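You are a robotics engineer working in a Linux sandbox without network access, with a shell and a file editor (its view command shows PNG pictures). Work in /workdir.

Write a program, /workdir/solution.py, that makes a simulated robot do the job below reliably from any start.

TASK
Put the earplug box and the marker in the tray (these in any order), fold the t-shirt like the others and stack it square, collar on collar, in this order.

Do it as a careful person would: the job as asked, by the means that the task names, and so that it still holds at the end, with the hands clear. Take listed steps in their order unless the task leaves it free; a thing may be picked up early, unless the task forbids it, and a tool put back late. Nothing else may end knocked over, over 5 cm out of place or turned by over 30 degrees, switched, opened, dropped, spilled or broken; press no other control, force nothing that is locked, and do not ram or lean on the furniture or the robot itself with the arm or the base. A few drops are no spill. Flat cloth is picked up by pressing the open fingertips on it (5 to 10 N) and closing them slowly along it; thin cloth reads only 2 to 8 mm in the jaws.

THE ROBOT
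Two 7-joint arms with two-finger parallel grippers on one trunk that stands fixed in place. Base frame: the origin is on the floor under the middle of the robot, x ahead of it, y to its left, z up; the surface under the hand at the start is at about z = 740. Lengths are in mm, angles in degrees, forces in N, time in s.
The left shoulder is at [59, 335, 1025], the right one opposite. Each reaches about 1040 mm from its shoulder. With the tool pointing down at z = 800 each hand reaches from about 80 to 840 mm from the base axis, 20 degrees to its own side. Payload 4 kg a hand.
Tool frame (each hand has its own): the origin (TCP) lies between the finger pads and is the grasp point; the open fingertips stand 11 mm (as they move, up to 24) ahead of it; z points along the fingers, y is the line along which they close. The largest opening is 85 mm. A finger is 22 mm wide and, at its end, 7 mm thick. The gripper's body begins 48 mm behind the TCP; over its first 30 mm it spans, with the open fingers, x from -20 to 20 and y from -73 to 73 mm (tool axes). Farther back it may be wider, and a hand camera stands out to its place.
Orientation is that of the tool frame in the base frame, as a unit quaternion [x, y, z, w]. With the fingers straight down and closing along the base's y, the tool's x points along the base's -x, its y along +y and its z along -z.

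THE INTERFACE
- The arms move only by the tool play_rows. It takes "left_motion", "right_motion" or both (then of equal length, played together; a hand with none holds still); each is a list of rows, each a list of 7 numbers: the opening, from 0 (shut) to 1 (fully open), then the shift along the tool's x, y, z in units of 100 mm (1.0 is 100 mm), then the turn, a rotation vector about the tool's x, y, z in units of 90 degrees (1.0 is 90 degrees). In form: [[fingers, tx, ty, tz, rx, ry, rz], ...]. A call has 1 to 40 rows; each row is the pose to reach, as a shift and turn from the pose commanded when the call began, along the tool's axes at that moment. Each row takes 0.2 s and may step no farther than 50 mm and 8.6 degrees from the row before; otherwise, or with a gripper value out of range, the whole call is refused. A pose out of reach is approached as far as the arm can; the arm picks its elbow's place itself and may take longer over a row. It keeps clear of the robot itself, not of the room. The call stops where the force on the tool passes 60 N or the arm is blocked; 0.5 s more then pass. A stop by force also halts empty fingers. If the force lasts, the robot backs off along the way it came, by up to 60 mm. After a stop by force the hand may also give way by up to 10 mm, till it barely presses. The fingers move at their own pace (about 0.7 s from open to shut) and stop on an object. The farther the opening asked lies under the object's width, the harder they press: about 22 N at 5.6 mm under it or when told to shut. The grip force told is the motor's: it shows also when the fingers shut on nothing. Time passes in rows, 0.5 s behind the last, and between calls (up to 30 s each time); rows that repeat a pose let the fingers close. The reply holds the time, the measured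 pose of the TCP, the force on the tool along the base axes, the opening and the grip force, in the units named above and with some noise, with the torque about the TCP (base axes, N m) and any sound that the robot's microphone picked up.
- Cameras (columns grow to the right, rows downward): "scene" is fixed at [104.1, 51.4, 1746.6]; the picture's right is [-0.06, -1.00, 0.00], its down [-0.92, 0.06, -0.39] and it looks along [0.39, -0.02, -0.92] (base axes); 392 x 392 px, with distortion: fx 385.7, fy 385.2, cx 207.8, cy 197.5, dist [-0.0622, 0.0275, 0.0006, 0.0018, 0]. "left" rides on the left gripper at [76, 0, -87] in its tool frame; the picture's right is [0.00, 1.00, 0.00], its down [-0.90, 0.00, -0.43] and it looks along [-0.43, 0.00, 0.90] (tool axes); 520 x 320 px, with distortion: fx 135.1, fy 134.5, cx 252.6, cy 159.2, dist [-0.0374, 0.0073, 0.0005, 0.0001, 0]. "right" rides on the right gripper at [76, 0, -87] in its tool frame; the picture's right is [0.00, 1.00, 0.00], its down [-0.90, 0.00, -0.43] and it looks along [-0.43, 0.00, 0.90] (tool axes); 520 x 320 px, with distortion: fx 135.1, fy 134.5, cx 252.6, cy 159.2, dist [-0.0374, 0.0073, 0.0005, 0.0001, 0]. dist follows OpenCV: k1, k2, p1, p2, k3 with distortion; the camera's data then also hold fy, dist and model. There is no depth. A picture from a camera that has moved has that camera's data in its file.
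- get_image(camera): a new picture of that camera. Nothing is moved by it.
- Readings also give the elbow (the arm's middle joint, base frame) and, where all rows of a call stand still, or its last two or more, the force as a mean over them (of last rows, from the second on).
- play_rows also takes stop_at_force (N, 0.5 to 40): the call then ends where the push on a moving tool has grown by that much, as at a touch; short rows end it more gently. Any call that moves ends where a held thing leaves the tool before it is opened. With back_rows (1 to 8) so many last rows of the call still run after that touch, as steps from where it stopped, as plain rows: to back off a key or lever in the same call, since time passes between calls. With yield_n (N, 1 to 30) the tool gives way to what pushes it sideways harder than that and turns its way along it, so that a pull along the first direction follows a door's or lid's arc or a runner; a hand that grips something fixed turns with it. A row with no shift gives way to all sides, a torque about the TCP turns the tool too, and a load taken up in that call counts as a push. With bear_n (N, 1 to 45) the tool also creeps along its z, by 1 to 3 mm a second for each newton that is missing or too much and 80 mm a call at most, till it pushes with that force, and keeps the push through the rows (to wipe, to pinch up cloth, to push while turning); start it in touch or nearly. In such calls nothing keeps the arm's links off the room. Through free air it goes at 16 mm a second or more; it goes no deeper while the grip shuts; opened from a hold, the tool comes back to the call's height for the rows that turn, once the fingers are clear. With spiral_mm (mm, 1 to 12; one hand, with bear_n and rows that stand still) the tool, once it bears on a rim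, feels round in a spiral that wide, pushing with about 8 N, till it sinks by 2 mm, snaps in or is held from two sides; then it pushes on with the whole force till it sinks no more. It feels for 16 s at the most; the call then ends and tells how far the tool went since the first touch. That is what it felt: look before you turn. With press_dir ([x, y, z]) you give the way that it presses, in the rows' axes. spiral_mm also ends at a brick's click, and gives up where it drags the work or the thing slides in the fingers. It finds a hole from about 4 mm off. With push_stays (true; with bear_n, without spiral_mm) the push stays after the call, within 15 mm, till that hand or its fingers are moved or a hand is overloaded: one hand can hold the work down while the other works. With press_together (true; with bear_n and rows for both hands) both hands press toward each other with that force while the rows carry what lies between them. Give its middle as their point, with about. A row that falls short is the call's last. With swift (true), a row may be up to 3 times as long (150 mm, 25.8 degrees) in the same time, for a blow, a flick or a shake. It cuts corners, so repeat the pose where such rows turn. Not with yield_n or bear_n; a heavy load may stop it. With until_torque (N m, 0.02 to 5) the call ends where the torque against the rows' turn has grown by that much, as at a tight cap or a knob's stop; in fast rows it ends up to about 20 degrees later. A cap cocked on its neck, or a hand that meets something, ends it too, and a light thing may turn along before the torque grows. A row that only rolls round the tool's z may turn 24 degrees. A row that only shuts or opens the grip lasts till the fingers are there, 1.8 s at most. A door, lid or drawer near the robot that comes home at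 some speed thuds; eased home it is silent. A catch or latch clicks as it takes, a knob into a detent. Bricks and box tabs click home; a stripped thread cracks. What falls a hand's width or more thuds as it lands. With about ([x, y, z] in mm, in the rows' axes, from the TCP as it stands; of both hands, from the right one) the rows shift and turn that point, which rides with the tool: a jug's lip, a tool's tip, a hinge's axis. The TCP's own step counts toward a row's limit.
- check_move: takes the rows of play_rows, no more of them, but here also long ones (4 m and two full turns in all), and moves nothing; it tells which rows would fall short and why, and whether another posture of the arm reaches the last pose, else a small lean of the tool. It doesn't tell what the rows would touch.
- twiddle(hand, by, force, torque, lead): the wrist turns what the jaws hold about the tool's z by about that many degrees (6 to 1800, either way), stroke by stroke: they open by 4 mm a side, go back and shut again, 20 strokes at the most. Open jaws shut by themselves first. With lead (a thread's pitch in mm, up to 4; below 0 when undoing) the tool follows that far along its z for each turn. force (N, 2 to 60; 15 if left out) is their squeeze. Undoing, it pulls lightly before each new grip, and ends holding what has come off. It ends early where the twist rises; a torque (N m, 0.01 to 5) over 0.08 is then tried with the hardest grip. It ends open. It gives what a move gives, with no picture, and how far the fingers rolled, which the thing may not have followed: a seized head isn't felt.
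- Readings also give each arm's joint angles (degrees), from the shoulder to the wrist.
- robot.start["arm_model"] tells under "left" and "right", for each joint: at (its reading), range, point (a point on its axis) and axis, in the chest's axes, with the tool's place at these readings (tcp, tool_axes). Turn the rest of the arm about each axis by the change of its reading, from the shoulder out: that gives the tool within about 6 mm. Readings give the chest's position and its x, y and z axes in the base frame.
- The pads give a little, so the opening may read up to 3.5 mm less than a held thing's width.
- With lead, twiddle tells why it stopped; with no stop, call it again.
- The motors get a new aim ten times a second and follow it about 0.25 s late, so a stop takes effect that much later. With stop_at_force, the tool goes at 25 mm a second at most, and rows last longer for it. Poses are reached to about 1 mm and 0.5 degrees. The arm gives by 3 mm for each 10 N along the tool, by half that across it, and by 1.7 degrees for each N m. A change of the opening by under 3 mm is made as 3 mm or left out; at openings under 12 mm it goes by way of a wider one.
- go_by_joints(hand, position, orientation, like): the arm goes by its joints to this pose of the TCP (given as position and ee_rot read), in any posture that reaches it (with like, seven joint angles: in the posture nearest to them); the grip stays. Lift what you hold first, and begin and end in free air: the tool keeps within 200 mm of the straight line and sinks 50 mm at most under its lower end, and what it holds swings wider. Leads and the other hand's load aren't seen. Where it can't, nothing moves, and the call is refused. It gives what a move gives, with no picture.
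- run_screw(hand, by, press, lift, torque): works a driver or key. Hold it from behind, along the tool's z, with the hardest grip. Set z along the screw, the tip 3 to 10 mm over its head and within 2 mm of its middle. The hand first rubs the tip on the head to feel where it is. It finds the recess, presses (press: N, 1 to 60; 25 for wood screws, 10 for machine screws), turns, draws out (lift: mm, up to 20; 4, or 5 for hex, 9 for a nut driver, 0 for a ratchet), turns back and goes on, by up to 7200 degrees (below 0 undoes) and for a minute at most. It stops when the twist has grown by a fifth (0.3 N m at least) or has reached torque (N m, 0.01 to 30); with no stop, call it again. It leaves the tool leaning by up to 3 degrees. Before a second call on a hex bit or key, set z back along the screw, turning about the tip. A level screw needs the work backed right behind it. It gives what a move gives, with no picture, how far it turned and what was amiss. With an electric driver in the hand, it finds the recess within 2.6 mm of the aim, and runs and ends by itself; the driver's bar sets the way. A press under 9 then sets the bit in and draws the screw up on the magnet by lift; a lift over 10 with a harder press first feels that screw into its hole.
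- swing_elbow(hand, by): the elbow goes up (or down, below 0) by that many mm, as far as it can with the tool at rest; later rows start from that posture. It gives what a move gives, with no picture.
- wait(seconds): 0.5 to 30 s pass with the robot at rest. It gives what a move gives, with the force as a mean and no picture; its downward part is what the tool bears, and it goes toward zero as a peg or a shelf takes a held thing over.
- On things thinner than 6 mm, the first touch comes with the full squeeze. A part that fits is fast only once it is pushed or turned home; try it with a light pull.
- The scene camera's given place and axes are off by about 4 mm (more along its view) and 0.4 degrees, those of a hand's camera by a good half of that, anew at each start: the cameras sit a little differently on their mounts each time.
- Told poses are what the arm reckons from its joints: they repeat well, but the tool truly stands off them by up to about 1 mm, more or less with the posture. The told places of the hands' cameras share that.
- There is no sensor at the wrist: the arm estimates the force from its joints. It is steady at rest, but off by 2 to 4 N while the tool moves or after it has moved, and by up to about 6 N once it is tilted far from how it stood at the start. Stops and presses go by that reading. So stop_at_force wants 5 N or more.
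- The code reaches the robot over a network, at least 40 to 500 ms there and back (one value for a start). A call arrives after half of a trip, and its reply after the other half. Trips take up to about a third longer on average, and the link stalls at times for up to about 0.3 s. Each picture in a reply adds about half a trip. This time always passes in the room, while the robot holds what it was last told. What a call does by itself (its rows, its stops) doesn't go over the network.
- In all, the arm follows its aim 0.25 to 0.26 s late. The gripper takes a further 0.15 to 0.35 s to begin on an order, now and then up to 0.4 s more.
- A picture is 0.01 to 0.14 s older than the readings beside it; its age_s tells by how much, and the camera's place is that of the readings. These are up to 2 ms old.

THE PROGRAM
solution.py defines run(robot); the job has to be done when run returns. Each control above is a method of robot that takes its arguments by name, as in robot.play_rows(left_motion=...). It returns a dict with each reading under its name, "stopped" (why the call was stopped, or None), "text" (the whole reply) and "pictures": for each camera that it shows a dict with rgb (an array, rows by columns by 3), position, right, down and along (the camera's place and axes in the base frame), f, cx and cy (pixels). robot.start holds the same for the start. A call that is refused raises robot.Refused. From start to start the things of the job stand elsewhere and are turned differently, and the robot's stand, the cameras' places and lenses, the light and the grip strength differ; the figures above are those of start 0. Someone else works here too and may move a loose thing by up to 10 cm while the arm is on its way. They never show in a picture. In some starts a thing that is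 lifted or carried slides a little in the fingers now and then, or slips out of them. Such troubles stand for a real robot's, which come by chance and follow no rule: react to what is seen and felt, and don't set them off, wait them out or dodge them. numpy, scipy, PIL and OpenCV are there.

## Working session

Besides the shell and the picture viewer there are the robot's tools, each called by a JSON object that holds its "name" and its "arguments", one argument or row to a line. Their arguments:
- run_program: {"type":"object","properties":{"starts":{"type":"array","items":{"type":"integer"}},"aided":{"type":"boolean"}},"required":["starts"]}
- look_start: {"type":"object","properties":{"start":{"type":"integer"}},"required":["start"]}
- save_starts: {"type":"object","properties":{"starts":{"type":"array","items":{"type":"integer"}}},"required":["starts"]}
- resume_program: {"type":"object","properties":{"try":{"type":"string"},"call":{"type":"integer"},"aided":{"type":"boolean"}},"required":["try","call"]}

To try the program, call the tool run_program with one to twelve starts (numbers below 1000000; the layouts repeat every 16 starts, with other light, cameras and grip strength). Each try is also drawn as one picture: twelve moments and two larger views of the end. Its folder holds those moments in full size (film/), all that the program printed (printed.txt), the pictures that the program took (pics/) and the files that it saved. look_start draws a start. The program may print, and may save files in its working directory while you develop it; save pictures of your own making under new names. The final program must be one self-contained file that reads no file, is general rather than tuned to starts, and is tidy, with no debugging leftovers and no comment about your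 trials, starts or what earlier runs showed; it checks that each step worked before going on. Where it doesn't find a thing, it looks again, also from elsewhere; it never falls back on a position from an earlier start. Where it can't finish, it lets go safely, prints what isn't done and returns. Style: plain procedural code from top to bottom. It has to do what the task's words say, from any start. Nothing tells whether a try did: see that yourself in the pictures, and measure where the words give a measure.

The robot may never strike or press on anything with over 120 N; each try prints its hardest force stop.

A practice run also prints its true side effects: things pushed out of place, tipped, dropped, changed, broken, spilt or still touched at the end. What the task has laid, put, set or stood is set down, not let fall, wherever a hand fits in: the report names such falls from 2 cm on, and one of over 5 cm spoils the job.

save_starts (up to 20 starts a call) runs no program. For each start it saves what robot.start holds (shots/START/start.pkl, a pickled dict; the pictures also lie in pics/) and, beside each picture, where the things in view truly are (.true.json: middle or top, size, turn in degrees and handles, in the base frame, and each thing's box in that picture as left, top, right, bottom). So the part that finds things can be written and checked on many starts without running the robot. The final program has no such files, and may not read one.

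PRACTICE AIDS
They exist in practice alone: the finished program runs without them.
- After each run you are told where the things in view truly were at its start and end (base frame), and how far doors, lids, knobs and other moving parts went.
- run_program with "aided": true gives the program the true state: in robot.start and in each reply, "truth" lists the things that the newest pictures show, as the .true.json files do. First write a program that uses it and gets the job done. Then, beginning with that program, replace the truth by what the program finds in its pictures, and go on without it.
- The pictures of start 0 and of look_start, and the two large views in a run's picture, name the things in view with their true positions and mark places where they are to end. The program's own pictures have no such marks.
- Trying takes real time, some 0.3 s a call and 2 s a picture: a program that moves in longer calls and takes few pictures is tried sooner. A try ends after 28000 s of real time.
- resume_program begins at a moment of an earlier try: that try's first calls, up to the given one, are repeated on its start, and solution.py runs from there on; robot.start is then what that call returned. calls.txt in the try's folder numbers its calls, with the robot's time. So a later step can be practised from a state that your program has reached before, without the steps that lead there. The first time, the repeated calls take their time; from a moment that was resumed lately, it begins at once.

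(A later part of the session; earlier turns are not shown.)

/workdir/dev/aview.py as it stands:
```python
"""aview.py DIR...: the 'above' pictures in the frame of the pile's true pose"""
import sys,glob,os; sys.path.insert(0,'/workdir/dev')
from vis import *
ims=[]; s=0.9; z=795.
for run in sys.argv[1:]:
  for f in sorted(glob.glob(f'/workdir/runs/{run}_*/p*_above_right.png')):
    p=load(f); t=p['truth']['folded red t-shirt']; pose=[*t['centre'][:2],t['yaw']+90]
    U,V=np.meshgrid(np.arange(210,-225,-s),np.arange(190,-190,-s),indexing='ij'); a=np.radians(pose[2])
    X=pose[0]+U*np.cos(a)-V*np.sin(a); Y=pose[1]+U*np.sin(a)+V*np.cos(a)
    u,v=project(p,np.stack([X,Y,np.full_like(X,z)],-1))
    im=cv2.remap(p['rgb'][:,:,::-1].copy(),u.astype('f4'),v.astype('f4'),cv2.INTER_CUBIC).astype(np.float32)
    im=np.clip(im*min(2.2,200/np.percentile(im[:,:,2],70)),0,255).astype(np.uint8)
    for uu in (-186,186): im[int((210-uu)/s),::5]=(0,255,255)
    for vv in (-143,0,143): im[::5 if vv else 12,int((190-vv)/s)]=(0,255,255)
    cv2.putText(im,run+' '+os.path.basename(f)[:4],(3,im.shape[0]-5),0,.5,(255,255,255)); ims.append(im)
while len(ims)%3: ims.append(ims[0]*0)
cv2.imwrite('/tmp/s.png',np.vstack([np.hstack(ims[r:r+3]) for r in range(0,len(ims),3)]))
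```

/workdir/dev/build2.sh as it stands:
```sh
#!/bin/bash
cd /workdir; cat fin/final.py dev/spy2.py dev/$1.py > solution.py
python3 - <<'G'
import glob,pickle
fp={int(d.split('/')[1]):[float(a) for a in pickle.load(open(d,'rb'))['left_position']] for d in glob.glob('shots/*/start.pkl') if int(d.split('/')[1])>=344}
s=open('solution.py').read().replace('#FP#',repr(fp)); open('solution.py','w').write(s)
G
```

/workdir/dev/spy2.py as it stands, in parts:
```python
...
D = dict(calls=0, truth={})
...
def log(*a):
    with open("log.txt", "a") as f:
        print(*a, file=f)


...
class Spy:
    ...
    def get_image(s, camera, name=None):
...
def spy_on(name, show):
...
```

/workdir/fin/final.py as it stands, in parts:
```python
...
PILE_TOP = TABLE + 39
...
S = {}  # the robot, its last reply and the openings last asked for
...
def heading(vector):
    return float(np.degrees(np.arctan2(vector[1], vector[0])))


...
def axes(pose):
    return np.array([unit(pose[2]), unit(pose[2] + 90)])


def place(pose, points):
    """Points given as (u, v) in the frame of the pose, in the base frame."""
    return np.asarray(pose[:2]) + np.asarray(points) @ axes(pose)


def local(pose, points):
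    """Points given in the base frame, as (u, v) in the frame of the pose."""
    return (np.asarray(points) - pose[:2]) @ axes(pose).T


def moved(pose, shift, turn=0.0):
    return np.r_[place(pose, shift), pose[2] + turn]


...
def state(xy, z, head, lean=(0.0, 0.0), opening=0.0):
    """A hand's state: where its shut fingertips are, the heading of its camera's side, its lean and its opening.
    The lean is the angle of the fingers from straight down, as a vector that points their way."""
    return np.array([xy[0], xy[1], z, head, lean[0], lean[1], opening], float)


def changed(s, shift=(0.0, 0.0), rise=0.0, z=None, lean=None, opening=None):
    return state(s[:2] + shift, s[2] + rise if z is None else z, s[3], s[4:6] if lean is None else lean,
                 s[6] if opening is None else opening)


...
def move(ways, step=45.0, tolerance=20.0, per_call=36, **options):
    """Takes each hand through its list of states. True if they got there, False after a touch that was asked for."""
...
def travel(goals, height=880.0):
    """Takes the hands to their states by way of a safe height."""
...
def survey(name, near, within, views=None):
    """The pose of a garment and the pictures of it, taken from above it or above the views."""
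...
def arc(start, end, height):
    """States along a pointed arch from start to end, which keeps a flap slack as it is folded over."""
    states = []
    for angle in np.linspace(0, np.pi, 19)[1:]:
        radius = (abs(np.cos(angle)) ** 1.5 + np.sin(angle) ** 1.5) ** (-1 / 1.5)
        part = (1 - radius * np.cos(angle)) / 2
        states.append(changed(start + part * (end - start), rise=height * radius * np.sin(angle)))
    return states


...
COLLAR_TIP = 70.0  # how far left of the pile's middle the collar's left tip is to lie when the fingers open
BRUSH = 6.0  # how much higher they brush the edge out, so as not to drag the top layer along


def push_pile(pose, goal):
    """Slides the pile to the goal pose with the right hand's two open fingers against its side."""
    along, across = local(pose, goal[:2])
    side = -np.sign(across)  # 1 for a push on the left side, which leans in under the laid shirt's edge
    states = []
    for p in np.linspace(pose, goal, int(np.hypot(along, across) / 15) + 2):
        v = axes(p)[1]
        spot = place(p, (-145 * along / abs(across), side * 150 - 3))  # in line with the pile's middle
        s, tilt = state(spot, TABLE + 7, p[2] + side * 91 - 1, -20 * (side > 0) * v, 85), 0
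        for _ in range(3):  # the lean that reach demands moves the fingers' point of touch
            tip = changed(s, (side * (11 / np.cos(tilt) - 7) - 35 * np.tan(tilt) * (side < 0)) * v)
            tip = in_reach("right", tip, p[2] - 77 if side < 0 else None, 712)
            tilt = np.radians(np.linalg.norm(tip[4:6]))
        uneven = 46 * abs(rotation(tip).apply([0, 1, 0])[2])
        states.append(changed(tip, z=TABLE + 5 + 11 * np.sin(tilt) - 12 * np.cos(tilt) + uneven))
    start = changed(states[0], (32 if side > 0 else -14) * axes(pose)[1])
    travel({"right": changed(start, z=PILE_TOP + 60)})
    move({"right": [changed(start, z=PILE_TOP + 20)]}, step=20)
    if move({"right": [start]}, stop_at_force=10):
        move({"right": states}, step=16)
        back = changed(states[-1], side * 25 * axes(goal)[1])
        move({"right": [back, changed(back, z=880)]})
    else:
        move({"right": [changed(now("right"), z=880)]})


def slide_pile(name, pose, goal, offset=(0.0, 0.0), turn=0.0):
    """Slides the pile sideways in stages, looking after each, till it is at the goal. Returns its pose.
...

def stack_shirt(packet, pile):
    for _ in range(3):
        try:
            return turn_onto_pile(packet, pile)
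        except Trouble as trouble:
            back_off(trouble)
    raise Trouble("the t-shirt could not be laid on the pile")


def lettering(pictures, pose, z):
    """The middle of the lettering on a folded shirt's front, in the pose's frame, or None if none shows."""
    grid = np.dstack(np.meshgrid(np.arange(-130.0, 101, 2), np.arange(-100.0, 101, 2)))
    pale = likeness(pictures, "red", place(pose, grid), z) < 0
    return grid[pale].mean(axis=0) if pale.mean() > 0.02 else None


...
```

View /tmp/s.png

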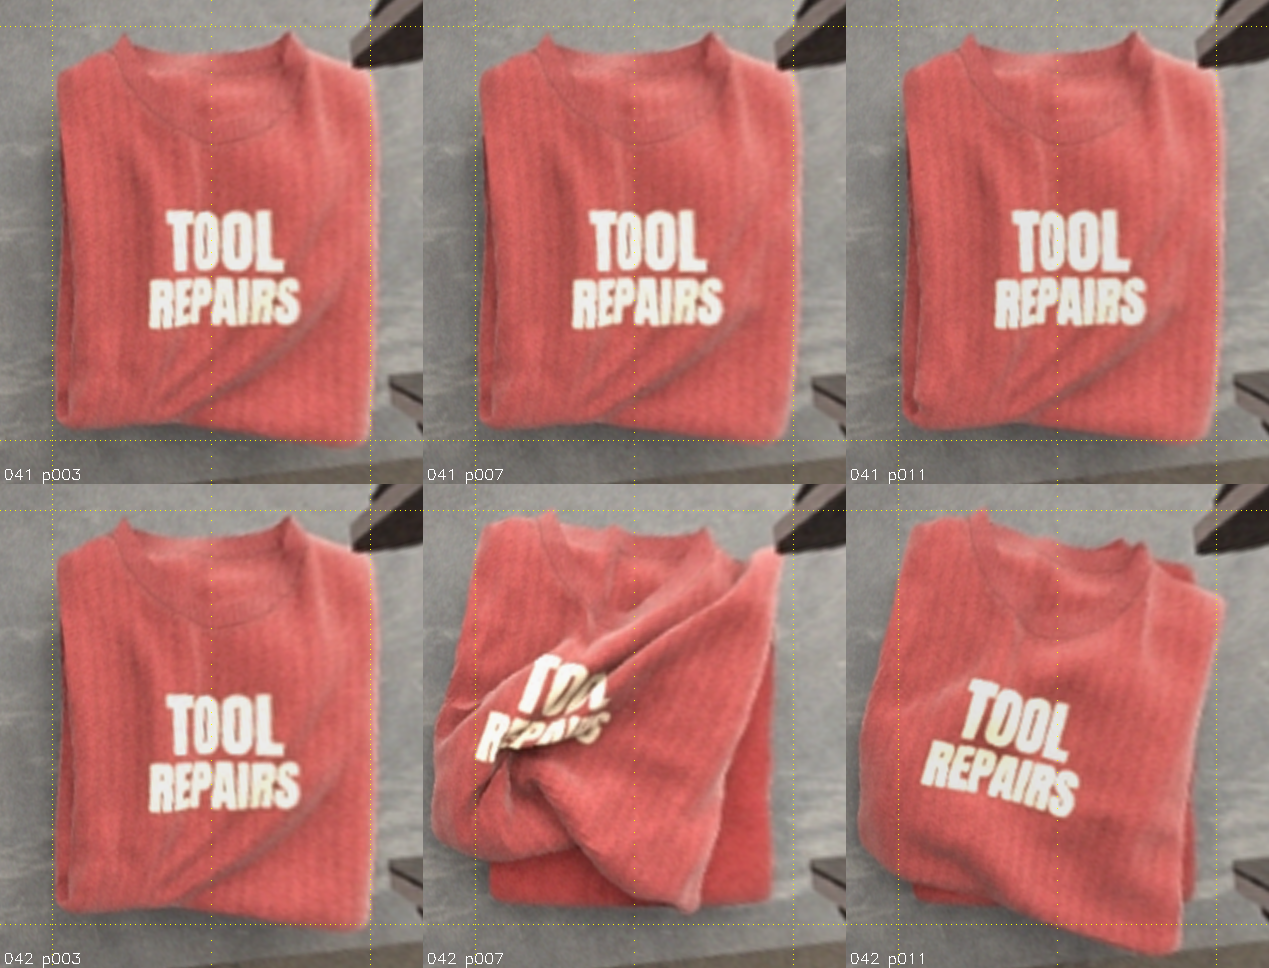

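```bash
cd /workdir && sed -i 's/^MODE, STROKES = .*/MODE, STROKES = "stroke", [((-145, -85), (-145, -97), 787, 40), ((-135, 95), (-147, 98), 787, 40)]/' dev/x_pat.py && bash dev/build2.sh x_pat
```

```text
(no output)
```

{"name": "resume_program", "arguments": {
  "try": "037_start1125",
  "call": 143,
  "aided": true
}}

```text
start 1125: the program ran to its end; ended at 347 s after 11 calls; force stops 0; side effects: ws pile was pushed out of place; picture: runs/043_start1125/film.png
truly, at the start (base frame, mm): earplug box middle [333.0, 60.0, 751.0], turned -85.0 degrees; tray inside top [381.0, 263.0, 744.0], turned -70.0 degrees; marker middle [452.0, 113.0, 749.0], turned -32.0 degrees; red t-shirt middle [694.0, -223.0, 742.0], its own corners (two of the hem, then the upper outer ends) [[370.0, -526.0, 742.0], [292.0, -35.0, 742.0], [817.0, 163.0, 741.0], [930.0, -552.0, 741.0]], the middle of its top edge [1003.0, -174.0, 742.0], 100% lying open; tray middle [381.0, 263.0, 755.0], turned -70.0 degrees
truly, at the end (base frame, mm): earplug box middle [387.0, 248.0, 755.0], turned 20.0 degrees; tray inside top [381.0, 263.0, 744.0], turned -70.0 degrees; marker middle [376.0, 281.0, 753.0], turned -160.0 degrees; red t-shirt middle [580.0, -385.0, 790.0], its own corners (two of the hem, then the upper outer ends) [[731.0, -340.0, 796.0], [702.0, -396.0, 784.0], [657.0, -470.0, 795.0], [645.0, -439.0, 806.0]], the middle of its top edge [763.0, -361.0, 784.0], 29% lying open; tray middle [381.0, 263.0, 755.0], turned -70.0 degrees; folded red t-shirt middle [594.0, -374.0, 769.0], turned -87.0 degrees
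Not done: the earplug box and the marker are not in the tray; the t-shirt is not folded; the t-shirt is not square on the pile.
```

```bash
cd /workdir && grep NOTE $(ls -d runs/0*_start1125 | tail -1)/log.txt | cut -c1-220; sed -i 's/^MODE, STROKES = .*/MODE, STROKES = "stroke", [((-135, 95), (-141, 107), 787, 40), ((-145, -85), (-153, -93), 787, 40)]/' dev/x_pat.py && bash dev/build2.sh x_pat
```

```text
NOTE begin pile [ 594. -374.    3.] mid [-14. -10.] 791.0 neck [170.   3.] corners [[-162.0, 139.0], [-181.0, -128.0], [155.0, -145.0], [145.0, 139.0]] [797.0, 801.0, 785.0, 788.0] top 817.0
NOTE above pile [ 594. -374.    3.] mid [-14. -10.] 791.0 neck [170.   3.] corners [[-162.0, 139.0], [-181.0, -128.0], [155.0, -145.0], [145.0, 139.0]] [797.0, 801.0, 785.0, 788.0] top 817.0
NOTE above pile [ 594. -374.    3.] mid [-14. -11.] 790.0 neck [170.   3.] corners [[-163.0, 136.0], [-182.0, -132.0], [155.0, -145.0], [145.0, 139.0]] [798.0, 788.0, 785.0, 788.0] top 814.0
NOTE above pile [ 594. -374.    3.] mid [-15. -10.] 790.0 neck [169.   4.] corners [[-166.0, 135.0], [-182.0, -132.0], [155.0, -144.0], [143.0, 138.0]] [797.0, 788.0, 787.0, 789.0] top 814.0
```

{"name": "resume_program", "arguments": {
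  "try": "037_start1125",
  "call": 143,
  "aided": true
}}

```text
start 1125: the program ran to its end; ended at 344 s after 11 calls; force stops 0; side effects: ws pile was pushed out of place; picture: runs/044_start1125/film.png
truly, at the start (base frame, mm): earplug box middle [333.0, 60.0, 751.0], turned -85.0 degrees; tray inside top [381.0, 263.0, 744.0], turned -70.0 degrees; marker middle [452.0, 113.0, 749.0], turned -32.0 degrees; red t-shirt middle [694.0, -223.0, 742.0], its own corners (two of the hem, then the upper outer ends) [[370.0, -526.0, 742.0], [292.0, -35.0, 742.0], [817.0, 163.0, 741.0], [930.0, -552.0, 741.0]], the middle of its top edge [1003.0, -174.0, 742.0], 100% lying open; tray middle [381.0, 263.0, 755.0], turned -70.0 degrees
truly, at the end (base frame, mm): earplug box middle [387.0, 248.0, 755.0], turned 20.0 degrees; tray inside top [381.0, 263.0, 744.0], turned -70.0 degrees; marker middle [376.0, 281.0, 753.0], turned -160.0 degrees; red t-shirt middle [580.0, -384.0, 790.0], its own corners (two of the hem, then the upper outer ends) [[731.0, -340.0, 796.0], [702.0, -396.0, 784.0], [657.0, -470.0, 795.0], [645.0, -438.0, 806.0]], the middle of its top edge [764.0, -361.0, 785.0], 28% lying open; tray middle [381.0, 263.0, 755.0], turned -70.0 degrees; folded red t-shirt middle [594.0, -374.0, 769.0], turned -87.0 degrees
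Not done: the earplug box and the marker are not in the tray; the t-shirt is not folded; the t-shirt is not square on the pile.
```

```bash
cd /workdir && grep NOTE $(ls -d runs/0*_start1125 | tail -1)/log.txt | cut -c1-220; cp fin/final.py solution.py; python3 dev/aview.py 043 044
```

```text
NOTE begin pile [ 594. -374.    3.] mid [-14. -10.] 791.0 neck [170.   3.] corners [[-162.0, 139.0], [-181.0, -128.0], [155.0, -145.0], [145.0, 139.0]] [797.0, 801.0, 785.0, 788.0] top 817.0
NOTE above pile [ 594. -374.    3.] mid [-14. -10.] 791.0 neck [170.   3.] corners [[-162.0, 139.0], [-181.0, -128.0], [155.0, -145.0], [145.0, 139.0]] [797.0, 801.0, 785.0, 788.0] top 817.0
NOTE above pile [ 594. -374.    3.] mid [-14.  -9.] 791.0 neck [170.   4.] corners [[-164.0, 140.0], [-181.0, -128.0], [155.0, -143.0], [145.0, 139.0]] [795.0, 802.0, 787.0, 788.0] top 817.0
NOTE above pile [ 594. -374.    3.] mid [-15.  -9.] 790.0 neck [170.   4.] corners [[-164.0, 140.0], [-182.0, -129.0], [155.0, -144.0], [145.0, 138.0]] [796.0, 794.0, 787.0, 788.0] top 814.0
```

View /tmp/s.png

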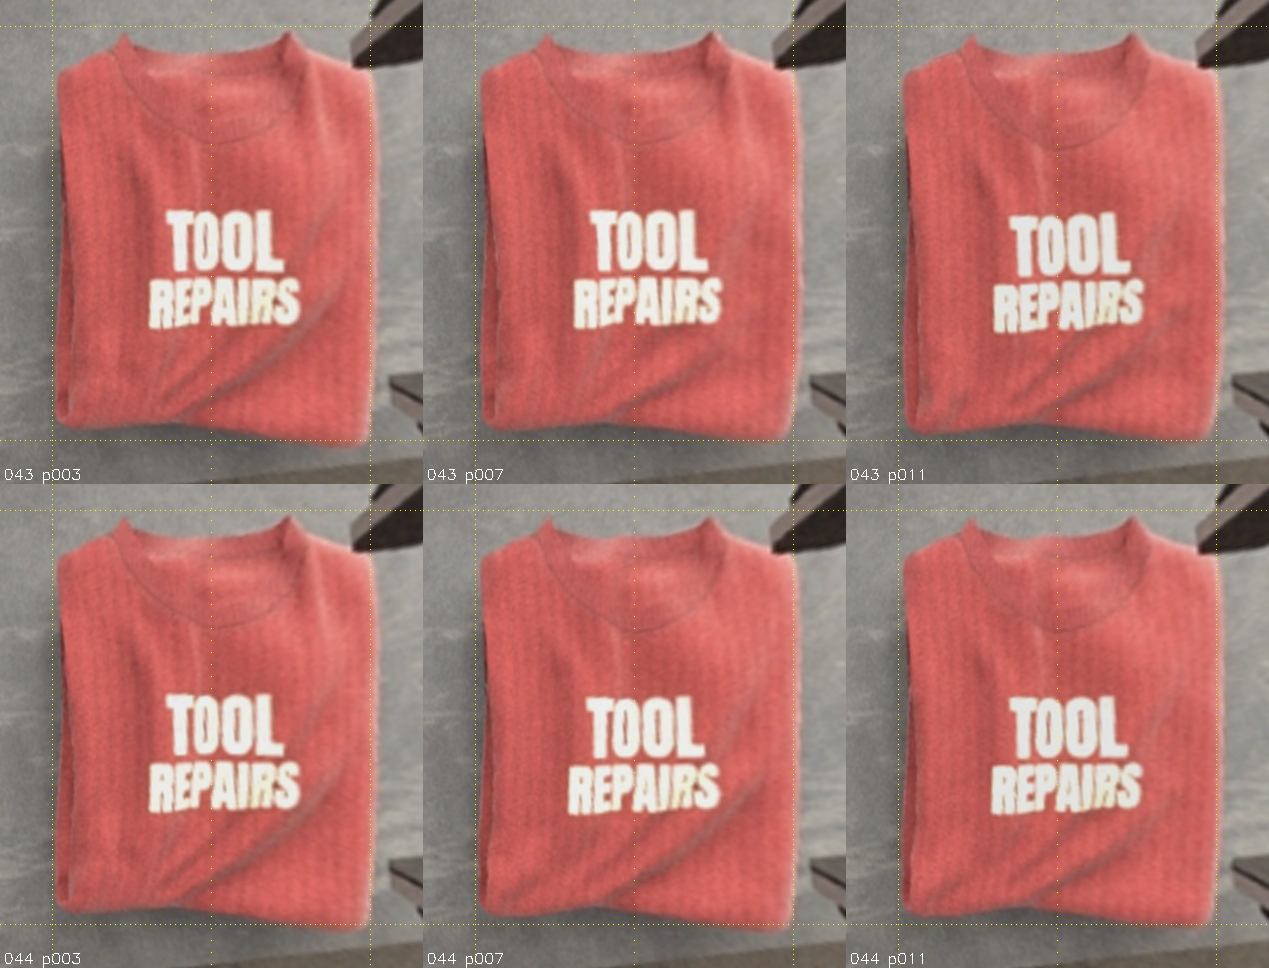

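```bash
cd /workdir && sed -i 's/^MODE, STROKES = .*/MODE, STROKES = "stroke", [((-135, 90), (-145, 108), 787, 40), ((-135, -80), (-149, -94), 787, 40), ((95, 90), (103, 102), 785, 40), ((95, -85), (103, -95), 787, 40)]/' dev/x_pat.py && bash dev/build2.sh x_pat
```

```text
(no output)
```

{"name": "resume_program", "arguments": {
  "try": "037_start1125",
  "call": 143,
  "aided": true
}}

```text
start 1125: the program ran to its end; ended at 360 s after 19 calls; force stops 0; side effects: ws pile was pushed out of place; picture: runs/045_start1125/film.png
truly, at the start (base frame, mm): earplug box middle [333.0, 60.0, 751.0], turned -85.0 degrees; tray inside top [381.0, 263.0, 744.0], turned -70.0 degrees; marker middle [452.0, 113.0, 749.0], turned -32.0 degrees; red t-shirt middle [694.0, -223.0, 742.0], its own corners (two of the hem, then the upper outer ends) [[370.0, -526.0, 742.0], [292.0, -35.0, 742.0], [817.0, 163.0, 741.0], [930.0, -552.0, 741.0]], the middle of its top edge [1003.0, -174.0, 742.0], 100% lying open; tray middle [381.0, 263.0, 755.0], turned -70.0 degrees
truly, at the end (base frame, mm): earplug box middle [387.0, 248.0, 755.0], turned 20.0 degrees; tray inside top [381.0, 263.0, 744.0], turned -70.0 degrees; marker middle [376.0, 281.0, 753.0], turned -160.0 degrees; red t-shirt middle [581.0, -384.0, 790.0], its own corners (two of the hem, then the upper outer ends) [[731.0, -340.0, 796.0], [702.0, -396.0, 783.0], [658.0, -471.0, 792.0], [644.0, -438.0, 803.0]], the middle of its top edge [763.0, -360.0, 786.0], 28% lying open; tray middle [381.0, 263.0, 755.0], turned -70.0 degrees; folded red t-shirt middle [594.0, -374.0, 769.0], turned -87.0 degrees
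Not done: the earplug box and the marker are not in the tray; the t-shirt is not folded; the t-shirt is not square on the pile.
```

```bash
cd /workdir && grep NOTE $(ls -d runs/0*_start1125 | tail -1)/log.txt | cut -c1-220; sed -i 's/^MODE, STROKES = .*/MODE, STROKES = "stroke", [((-140, -70), (-158, -84), 792, 60), ((-130, 85), (-148, 100), 790, 60), ((-140, -70), (-158, -84), 792, 60)]/' dev/x_pat.py && bash dev/build2.sh x_pat
```

```text
NOTE begin pile [ 594. -374.    3.] mid [-14. -10.] 791.0 neck [170.   3.] corners [[-162.0, 139.0], [-181.0, -128.0], [155.0, -145.0], [145.0, 139.0]] [797.0, 801.0, 785.0, 788.0] top 817.0
NOTE above pile [ 594. -374.    3.] mid [-14. -10.] 791.0 neck [170.   3.] corners [[-162.0, 139.0], [-181.0, -128.0], [155.0, -145.0], [145.0, 139.0]] [797.0, 801.0, 785.0, 788.0] top 817.0
NOTE above pile [ 594. -374.    3.] mid [-14.  -8.] 791.0 neck [170.   5.] corners [[-164.0, 141.0], [-181.0, -128.0], [149.0, -148.0], [144.0, 139.0]] [794.0, 802.0, 781.0, 787.0] top 817.0
NOTE above pile [ 594. -374.    3.] mid [-16. -10.] 790.0 neck [169.   5.] corners [[-166.0, 138.0], [-183.0, -130.0], [148.0, -149.0], [143.0, 139.0]] [794.0, 794.0, 783.0, 788.0] top 813.0
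NOTE above pile [ 594. -374.    3.] mid [-14.  -8.] 790.0 neck [167.   8.] corners [[-165.0, 139.0], [-182.0, -130.0], [149.0, -149.0], [149.0, 139.0]] [794.0, 795.0, 782.0, 788.0] top 814.0
NOTE above pile [ 594. -374.    3.] mid [-14.  -9.] 790.0 neck [170.   5.] corners [[-165.0, 138.0], [-182.0, -130.0], [155.0, -143.0], [149.0, 139.0]] [796.0, 795.0, 787.0, 787.0] top 813.0
```

{"name": "resume_program", "arguments": {
  "try": "037_start1125",
  "call": 143,
  "aided": true
}}

```text
start 1125: the program ran to its end; ended at 357 s after 15 calls; force stops 0; side effects: ws pile was pushed out of place; picture: runs/046_start1125/film.png
truly, at the start (base frame, mm): earplug box middle [333.0, 60.0, 751.0], turned -85.0 degrees; tray inside top [381.0, 263.0, 744.0], turned -70.0 degrees; marker middle [452.0, 113.0, 749.0], turned -32.0 degrees; red t-shirt middle [694.0, -223.0, 742.0], its own corners (two of the hem, then the upper outer ends) [[370.0, -526.0, 742.0], [292.0, -35.0, 742.0], [817.0, 163.0, 741.0], [930.0, -552.0, 741.0]], the middle of its top edge [1003.0, -174.0, 742.0], 100% lying open; tray middle [381.0, 263.0, 755.0], turned -70.0 degrees
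truly, at the end (base frame, mm): earplug box middle [387.0, 248.0, 755.0], turned 20.0 degrees; tray inside top [381.0, 263.0, 744.0], turned -70.0 degrees; marker middle [376.0, 281.0, 753.0], turned -160.0 degrees; red t-shirt middle [579.0, -385.0, 791.0], its own corners (two of the hem, then the upper outer ends) [[731.0, -342.0, 795.0], [701.0, -397.0, 784.0], [655.0, -471.0, 794.0], [644.0, -439.0, 806.0]], the middle of its top edge [762.0, -364.0, 782.0], 28% lying open; tray middle [381.0, 263.0, 755.0], turned -70.0 degrees; folded red t-shirt middle [594.0, -374.0, 769.0], turned -87.0 degrees
Not done: the earplug box and the marker are not in the tray; the t-shirt is not folded; the t-shirt is not square on the pile.
```

```bash
cd /workdir && grep NOTE $(ls -d runs/0*_start1125 | tail -1)/log.txt | cut -c1-220; cp fin/final.py solution.py; python3 dev/aview.py 045 046
```

```text
NOTE begin pile [ 594. -374.    3.] mid [-14. -10.] 791.0 neck [170.   3.] corners [[-162.0, 139.0], [-181.0, -128.0], [155.0, -145.0], [145.0, 139.0]] [797.0, 801.0, 785.0, 788.0] top 817.0
NOTE above pile [ 594. -374.    3.] mid [-14. -10.] 791.0 neck [170.   3.] corners [[-162.0, 139.0], [-181.0, -128.0], [155.0, -145.0], [145.0, 139.0]] [797.0, 801.0, 785.0, 788.0] top 817.0
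NOTE above pile [ 594. -374.    3.] mid [-15. -10.] 791.0 neck [168.   1.] corners [[-164.0, 137.0], [-183.0, -129.0], [143.0, -152.0], [145.0, 137.0]] [796.0, 799.0, 777.0, 792.0] top 817.0
NOTE above pile [ 594. -374.    3.] mid [-15. -10.] 791.0 neck [168.   1.] corners [[-164.0, 138.0], [-183.0, -129.0], [143.0, -152.0], [145.0, 137.0]] [794.0, 799.0, 777.0, 792.0] top 817.0
NOTE above pile [ 594. -374.    3.] mid [-16. -10.] 791.0 neck [168.   1.] corners [[-165.0, 137.0], [-183.0, -131.0], [142.0, -153.0], [145.0, 137.0]] [794.0, 797.0, 777.0, 792.0] top 815.0
```

View /tmp/s.png

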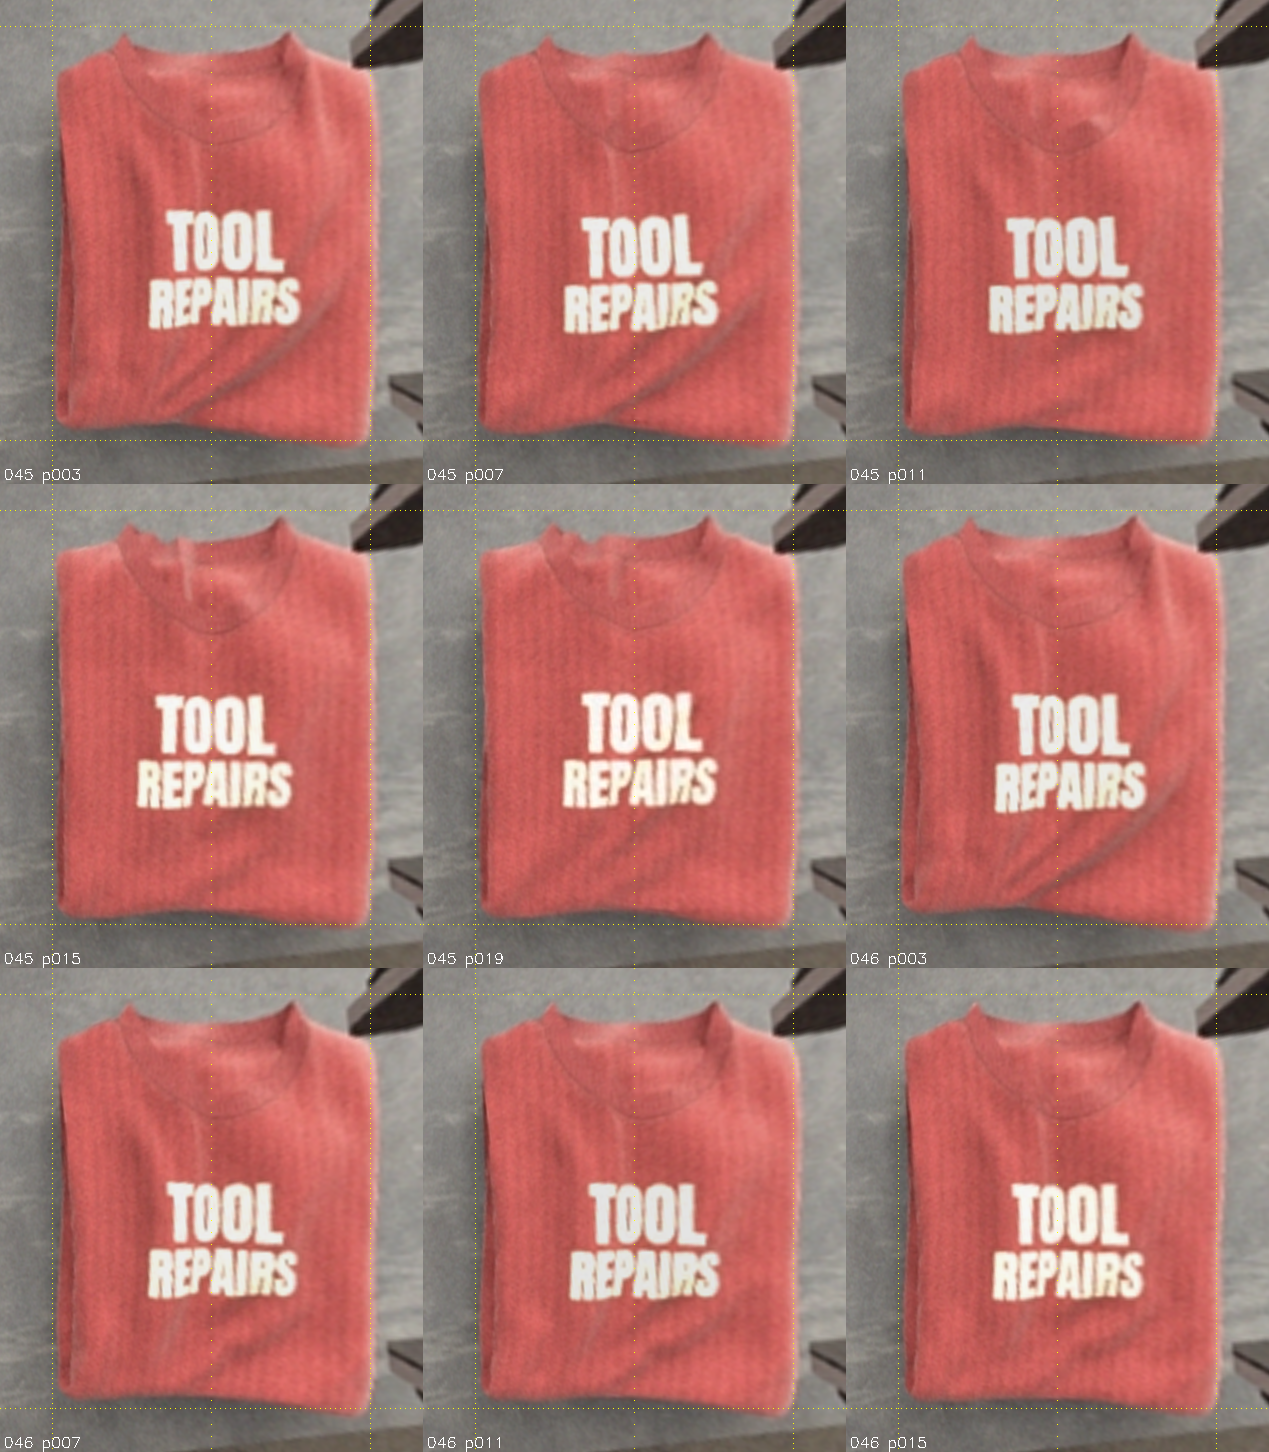

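```bash
cd /workdir && python3 - <<'E'
p='fin/final.py'; s=open(p).read()
def rep(a,b):
    global s
    assert s.count(a)==1,a
    s=s.replace(a,b)
rep('''BRUSH = 6.0  # how much higher they brush the edge out, so as not to drag the top layer along
''','''BRUSH = 6.0  # how much higher they brush the edge out, so as not to drag the top layer along
TUGS = [((-135, 90), (-10, 18)), ((-135, -80), (-14, -14))]  # where on the pile the shirt is smoothed, and which way
''')
rep('''    states = []
    for p in np.linspace(pose, goal, int(np.hypot(along, across) / 15) + 2):
        v = axes(p)[1]
''','''    pace = 34 if side > 0 else 15  # brisk with the shirt on top, which creeps for as long as the pile slides
    length, states = np.hypot(along, across), []
    for way in np.r_[0, np.linspace(14, length, int((length - 14) / pace) + 2)]:
        p = pose + way / length * (goal - pose)
        v = axes(p)[1]
''')
rep('''        move({"right": states}, step=16)
''','''        move({"right": [(start + states[0]) / 2] + states}, step=pace + 3)
''')
rep('''def lettering(pictures, pose, z):''','''def smooth(pile):
    """Sets the fingertips lightly on each end of the laid shirt's fold and draws it outward, to take out creases."""
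    for spot, tug in TUGS:
        down = state(place(pile, spot), PILE_TOP + 8, pile[2] + heading(tug) % 180, opening=40)
        drawn = changed(down, tug @ axes(pile))
        travel({"right": changed(down, z=850)})
        move({"right": [down, drawn, changed(drawn, z=850)]}, step=15)


def lettering(pictures, pose, z):''')
rep('''    stack_shirt(packet, pile)
''','''    stack_shirt(packet, pile)
    smooth(pile)
''')
open(p,'w').write(s)
E
cat > dev/x_back.py <<'E'


# ---- smoothing and sliding back (resume at the look after the flip)
VARIANTS = {}


def offsets(tag):
    S["robot"].get_image("right", name=tag)
    s, p = D["truth"]["red t-shirt"], D["truth"]["folded red t-shirt"]
    pose = np.r_[p["centre"][:2], p["yaw"] + 90]
    log("NOTE", tag, "pile", pose, "lower", D["truth"].get("lower", {}).get("centre"), D["truth"].get("lower", {}).get("yaw"), "mid", local(pose, s["centre"][:2]).round(), "neck", local(pose, s["neck"][:2]).round(),
        "corners", local(pose, np.array(s["corners"])[:, :2]).round().tolist(), "top", s["top_z"])
    return pose


spy_on("survey", lambda out, *a: (offsets("above"),))


def do_job(undone):
    S["opening"].update(left=85, right=85)
    pile, home = np.array([593., -377, 4]), np.array([614., -734, 3])
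    offsets("above")
    smooth(pile)
    stack, pictures = survey("pile with the shirt", pile[:2], 150)
    slide_pile("pile with the shirt", pile, moved(home, (0, -6)), local(stack, pile[:2]), pile[2] - stack[2])
E
bash dev/build2.sh x_back
```

```text
(no output)
```

{"name": "resume_program", "arguments": {
  "try": "037_start1125",
  "call": 143,
  "aided": true
}}

```text
start 1125: the program ran to its end; ended at 371 s after 24 calls; force stops 0; side effects: none; picture: runs/047_start1125/film.png
truly, at the start (base frame, mm): earplug box middle [333.0, 60.0, 751.0], turned -85.0 degrees; tray inside top [381.0, 263.0, 744.0], turned -70.0 degrees; marker middle [452.0, 113.0, 749.0], turned -32.0 degrees; red t-shirt middle [694.0, -223.0, 742.0], its own corners (two of the hem, then the upper outer ends) [[370.0, -526.0, 742.0], [292.0, -35.0, 742.0], [817.0, 163.0, 741.0], [930.0, -552.0, 741.0]], the middle of its top edge [1003.0, -174.0, 742.0], 100% lying open; tray middle [381.0, 263.0, 755.0], turned -70.0 degrees
truly, at the end (base frame, mm): earplug box middle [387.0, 248.0, 755.0], turned 20.0 degrees; tray inside top [381.0, 263.0, 744.0], turned -70.0 degrees; marker middle [376.0, 281.0, 753.0], turned -160.0 degrees; red t-shirt middle [600.0, -752.0, 790.0], its own corners (two of the hem, then the upper outer ends) [[750.0, -705.0, 796.0], [724.0, -762.0, 784.0], [679.0, -837.0, 795.0], [665.0, -803.0, 806.0]], the middle of its top edge [783.0, -725.0, 785.0], 28% lying open; tray middle [381.0, 263.0, 755.0], turned -70.0 degrees; folded red t-shirt middle [618.0, -733.0, 769.0], turned -87.0 degrees; folded red t-shirt middle [624.0, -735.0, 750.0], turned -88.0 degrees
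Not done: the earplug box and the marker are not in the tray; the t-shirt is not folded; the t-shirt is not square on the pile.
```

```bash
cd /workdir && grep -v "top 8.* neck" $(ls -d runs/0*_start1125 | tail -1)/log.txt | cut -c1-220; cp fin/final_037.py solution.py; python3 dev/aview.py 047
```

```text
start 502 {}
NOTE above pile [ 594. -374.    3.] lower None None mid [-14. -10.] neck [170.   3.] corners [[-162.0, 139.0], [-181.0, -128.0], [155.0, -145.0], [145.0, 139.0]] top 817.0
#2 smooth/travel t=328 real 3 n=8  | r [452, -296, 850, 123, 0, 0] F[-1, -1, 0] w40.1 e[278, -507, 1338]
#3 smooth t=331 real 21 n=12  | r [441, -280, 850, 123, 0, 0] F[0, -2, -1] w40.1 e[279, -496, 1344]
#4 smooth/travel t=334 real 3 n=12  | r [464, -466, 850, 49, 0, 0] F[1, -1, 0] w40.1 e[215, -529, 1362]
#5 smooth t=338 real 22 n=12  | r [450, -481, 850, 49, 0, 0] F[0, 0, 0] w40.1 e[200, -532, 1367]
#6 survey/travel t=340 real 15 n=9  | r [593, -377, 1040, 99, 0, 0] F[0, 0, 1] w85.3 e[300, -481, 1336]
   locate pile with the shirt [589.6, -382.4, 4.4] -
NOTE above pile [ 594. -374.    3.] lower None None mid [-17. -12.] neck [168.   6.] corners [[-173.0, 126.0], [-183.0, -133.0], [148.0, -149.0], [139.0, 139.0]] top 818.0
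   [ 594. -374.    3.]
#9 slide_pile/push_pile/travel t=344 real 3 n=8  | r [584, -194, 839, 94, 2, -20] F[0, -1, 0] w85.3 e[401, -312, 1270]
#10 slide_pile/push_pile t=345 real 2 n=2  | r [582, -194, 798, 94, 1, -20] F[0, 1, 0] w85.3 e[413, -310, 1253]
#11 slide_pile/push_pile t=348 real 3 n=2  | r [581, -193, 738, 94, 1, -20] F[-1, -1, 0] w85.3 e[432, -303, 1220]
#12 slide_pile/push_pile t=351 real 23 n=11  | r [602, -499, 737, 93, 1, -20] F[1, 0, -1] w85.3 e[375, -501, 1245]
#13 slide_pile/push_pile t=353 real 5 n=5  | r [602, -472, 880, 93, 1, -20] F[0, -1, 0] w85.3 e[330, -477, 1312]
#14 slide_pile/survey/travel t=355 real 2 n=8  | r [609, -650, 1040, 99, 2, -1] F[0, -1, 0] w85.3 e[312, -557, 1274]
   locate pile with the shirt [602.0, -652.4, 3.0] -
NOTE above pile [ 609. -642.    2.] lower None None mid [-19. -16.] neck [165.   2.] corners [[-174.0, 122.0], [-184.0, -139.0], [148.0, -153.0], [137.0, 135.0]] top 818.0
   [ 609. -642.    2.]
#17 slide_pile/push_pile/travel t=359 real 3 n=8  | r [589, -464, 839, 93, 1, -20] F[0, 0, -1] w85.3 e[341, -477, 1301]
#18 slide_pile/push_pile t=360 real 2 n=3  | r [591, -464, 799, 92, 1, -20] F[1, -1, 0] w85.3 e[356, -479, 1284]
#19 slide_pile/push_pile t=364 real 3 n=2  | r [590, -464, 737, 92, 1, -20] F[0, 0, 0] w85.3 e[381, -482, 1251]
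#20 slide_pile/push_pile t=366 real 13 n=6  | r [600, -589, 737, 93, 1, -20] F[0, 1, 0] w85.3 e[353, -545, 1237]
#21 slide_pile/push_pile t=368 real 7 n=5  | r [597, -564, 881, 93, 1, -20] F[1, 0, -1] w85.3 e[305, -521, 1309]
#22 slide_pile/survey/travel t=370 real 2 n=8  | r [614, -740, 1040, 99, 7, -5] F[0, 0, 0] w85.3 e[312, -575, 1256]
   locate pile with the shirt [611.3, -744.1, 3.6] -
NOTE above pile [ 618. -733.    3.] lower None None mid [-19. -18.] neck [165.  -1.] corners [[-173.0, 123.0], [-186.0, -138.0], [146.0, -156.0], [138.0, 132.0]] top 818.0
   [ 618. -733.    3.]
wall 141.08224320411682
```

View /tmp/s.png

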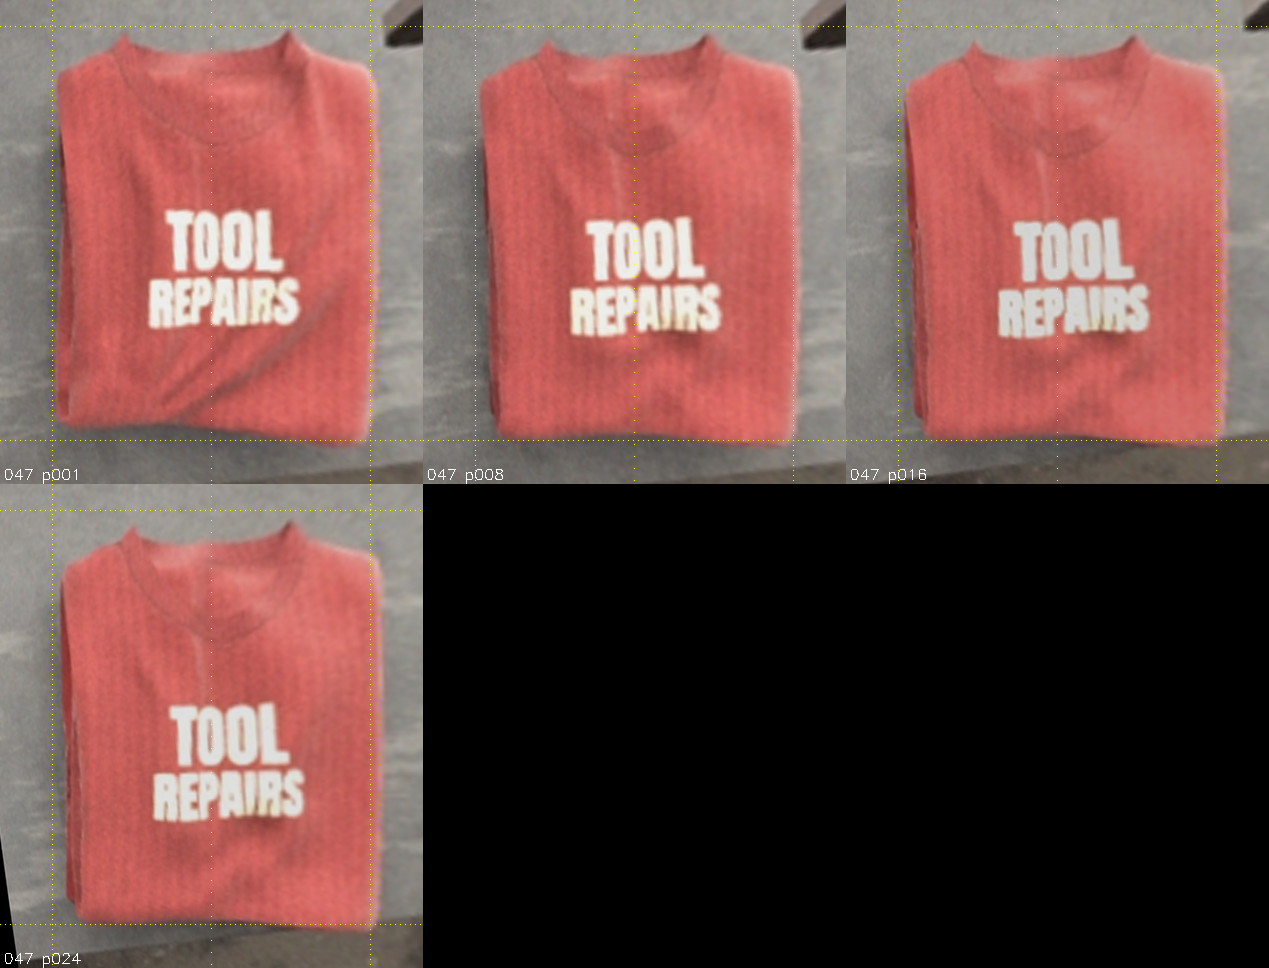

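```bash
cd /workdir && python3 - <<'E'
p='fin/final.py'; s=open(p).read()
def rep(a,b):
    global s
    assert s.count(a)==1,a
    s=s.replace(a,b)
rep('''TUGS = [((-135, 90), (-10, 18)), ((-135, -80), (-14, -14))]  # where on the pile the shirt is smoothed, and which way
''','''TUGS = [((-138, -75), 14, (-14, -14)), ((-135, 90), 8, (-8, 16))]  # for smoothing: place on the pile, height and way
''')
rep('''    for spot, tug in TUGS:
        down = state(place(pile, spot), PILE_TOP + 8,''','''    for spot, height, tug in TUGS:
        down = state(place(pile, spot), PILE_TOP + height,''')
open(p,'w').write(s)
s=open('dev/x_back.py').read()
s=s[:s.index('    smooth(pile)')]+'''    for tug in list(TUGS):
        TUGS[:] = [tug]
        smooth(pile + OFF)
        survey("pile with the shirt", pile[:2], 150)


OFF = (0, 0, 0)
'''
open('dev/x_tug.py','w').write(s)
E
bash dev/build2.sh x_tug
```

```text
(no output)
```

{"name": "resume_program", "arguments": {
  "try": "037_start1125",
  "call": 143,
  "aided": true
}}

```text
start 1125: the program ran to its end; ended at 344 s after 11 calls; force stops 0; side effects: ws pile was pushed out of place; picture: runs/048_start1125/film.png
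truly, at the start (base frame, mm): earplug box middle [333.0, 60.0, 751.0], turned -85.0 degrees; tray inside top [381.0, 263.0, 744.0], turned -70.0 degrees; marker middle [452.0, 113.0, 749.0], turned -32.0 degrees; red t-shirt middle [694.0, -223.0, 742.0], its own corners (two of the hem, then the upper outer ends) [[370.0, -526.0, 742.0], [292.0, -35.0, 742.0], [817.0, 163.0, 741.0], [930.0, -552.0, 741.0]], the middle of its top edge [1003.0, -174.0, 742.0], 100% lying open; tray middle [381.0, 263.0, 755.0], turned -70.0 degrees
truly, at the end (base frame, mm): earplug box middle [387.0, 248.0, 755.0], turned 20.0 degrees; tray inside top [381.0, 263.0, 744.0], turned -70.0 degrees; marker middle [376.0, 281.0, 753.0], turned -160.0 degrees; red t-shirt middle [579.0, -385.0, 790.0], its own corners (two of the hem, then the upper outer ends) [[730.0, -341.0, 796.0], [702.0, -396.0, 784.0], [657.0, -471.0, 795.0], [644.0, -439.0, 806.0]], the middle of its top edge [762.0, -361.0, 785.0], 28% lying open; tray middle [381.0, 263.0, 755.0], turned -70.0 degrees; folded red t-shirt middle [594.0, -374.0, 769.0], turned -87.0 degrees
Not done: the earplug box and the marker are not in the tray; the t-shirt is not folded; the t-shirt is not square on the pile.
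```

```bash
cd /workdir && grep NOTE $(ls -d runs/0*_start1125 | tail -1)/log.txt | cut -c1-220; sed -i 's/^OFF = .*/OFF = (5, 6, -1)/' dev/x_tug.py; bash dev/build2.sh x_tug
```

```text
NOTE above pile [ 594. -374.    3.] lower None None mid [-14. -10.] neck [170.   3.] corners [[-162.0, 139.0], [-181.0, -128.0], [155.0, -145.0], [145.0, 139.0]] top 817.0
NOTE above pile [ 594. -374.    3.] lower None None mid [-15. -11.] neck [169.   2.] corners [[-164.0, 135.0], [-182.0, -132.0], [154.0, -146.0], [144.0, 138.0]] top 815.0
NOTE above pile [ 594. -374.    3.] lower None None mid [-16. -10.] neck [168.   4.] corners [[-166.0, 137.0], [-182.0, -132.0], [147.0, -150.0], [144.0, 138.0]] top 814.0
```

{"name": "resume_program", "arguments": {
  "try": "037_start1125",
  "call": 143,
  "aided": true
}}

```text
start 1125: the program ran to its end; ended at 345 s after 11 calls; force stops 0; side effects: ws pile was pushed out of place; picture: runs/049_start1125/film.png
truly, at the start (base frame, mm): earplug box middle [333.0, 60.0, 751.0], turned -85.0 degrees; tray inside top [381.0, 263.0, 744.0], turned -70.0 degrees; marker middle [452.0, 113.0, 749.0], turned -32.0 degrees; red t-shirt middle [694.0, -223.0, 742.0], its own corners (two of the hem, then the upper outer ends) [[370.0, -526.0, 742.0], [292.0, -35.0, 742.0], [817.0, 163.0, 741.0], [930.0, -552.0, 741.0]], the middle of its top edge [1003.0, -174.0, 742.0], 100% lying open; tray middle [381.0, 263.0, 755.0], turned -70.0 degrees
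truly, at the end (base frame, mm): earplug box middle [387.0, 248.0, 755.0], turned 20.0 degrees; tray inside top [381.0, 263.0, 744.0], turned -70.0 degrees; marker middle [376.0, 281.0, 753.0], turned -160.0 degrees; red t-shirt middle [579.0, -386.0, 790.0], its own corners (two of the hem, then the upper outer ends) [[730.0, -340.0, 796.0], [702.0, -396.0, 784.0], [657.0, -471.0, 795.0], [644.0, -439.0, 806.0]], the middle of its top edge [762.0, -361.0, 783.0], 29% lying open; tray middle [381.0, 263.0, 755.0], turned -70.0 degrees; folded red t-shirt middle [594.0, -374.0, 769.0], turned -87.0 degrees
Not done: the earplug box and the marker are not in the tray; the t-shirt is not folded; the t-shirt is not square on the pile.
```

```bash
cd /workdir && grep NOTE $(ls -d runs/0*_start1125 | tail -1)/log.txt | cut -c1-220; cp fin/final_037.py solution.py; python3 dev/aview.py 048 049
```

```text
NOTE above pile [ 594. -374.    3.] lower None None mid [-14. -10.] neck [170.   3.] corners [[-162.0, 139.0], [-181.0, -128.0], [155.0, -145.0], [145.0, 139.0]] top 817.0
NOTE above pile [ 594. -374.    3.] lower None None mid [-15. -12.] neck [169.   2.] corners [[-166.0, 132.0], [-183.0, -133.0], [155.0, -145.0], [144.0, 138.0]] top 814.0
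NOTE above pile [ 594. -374.    3.] lower None None mid [-16. -11.] neck [168.   4.] corners [[-167.0, 134.0], [-183.0, -132.0], [149.0, -149.0], [142.0, 138.0]] top 814.0
```

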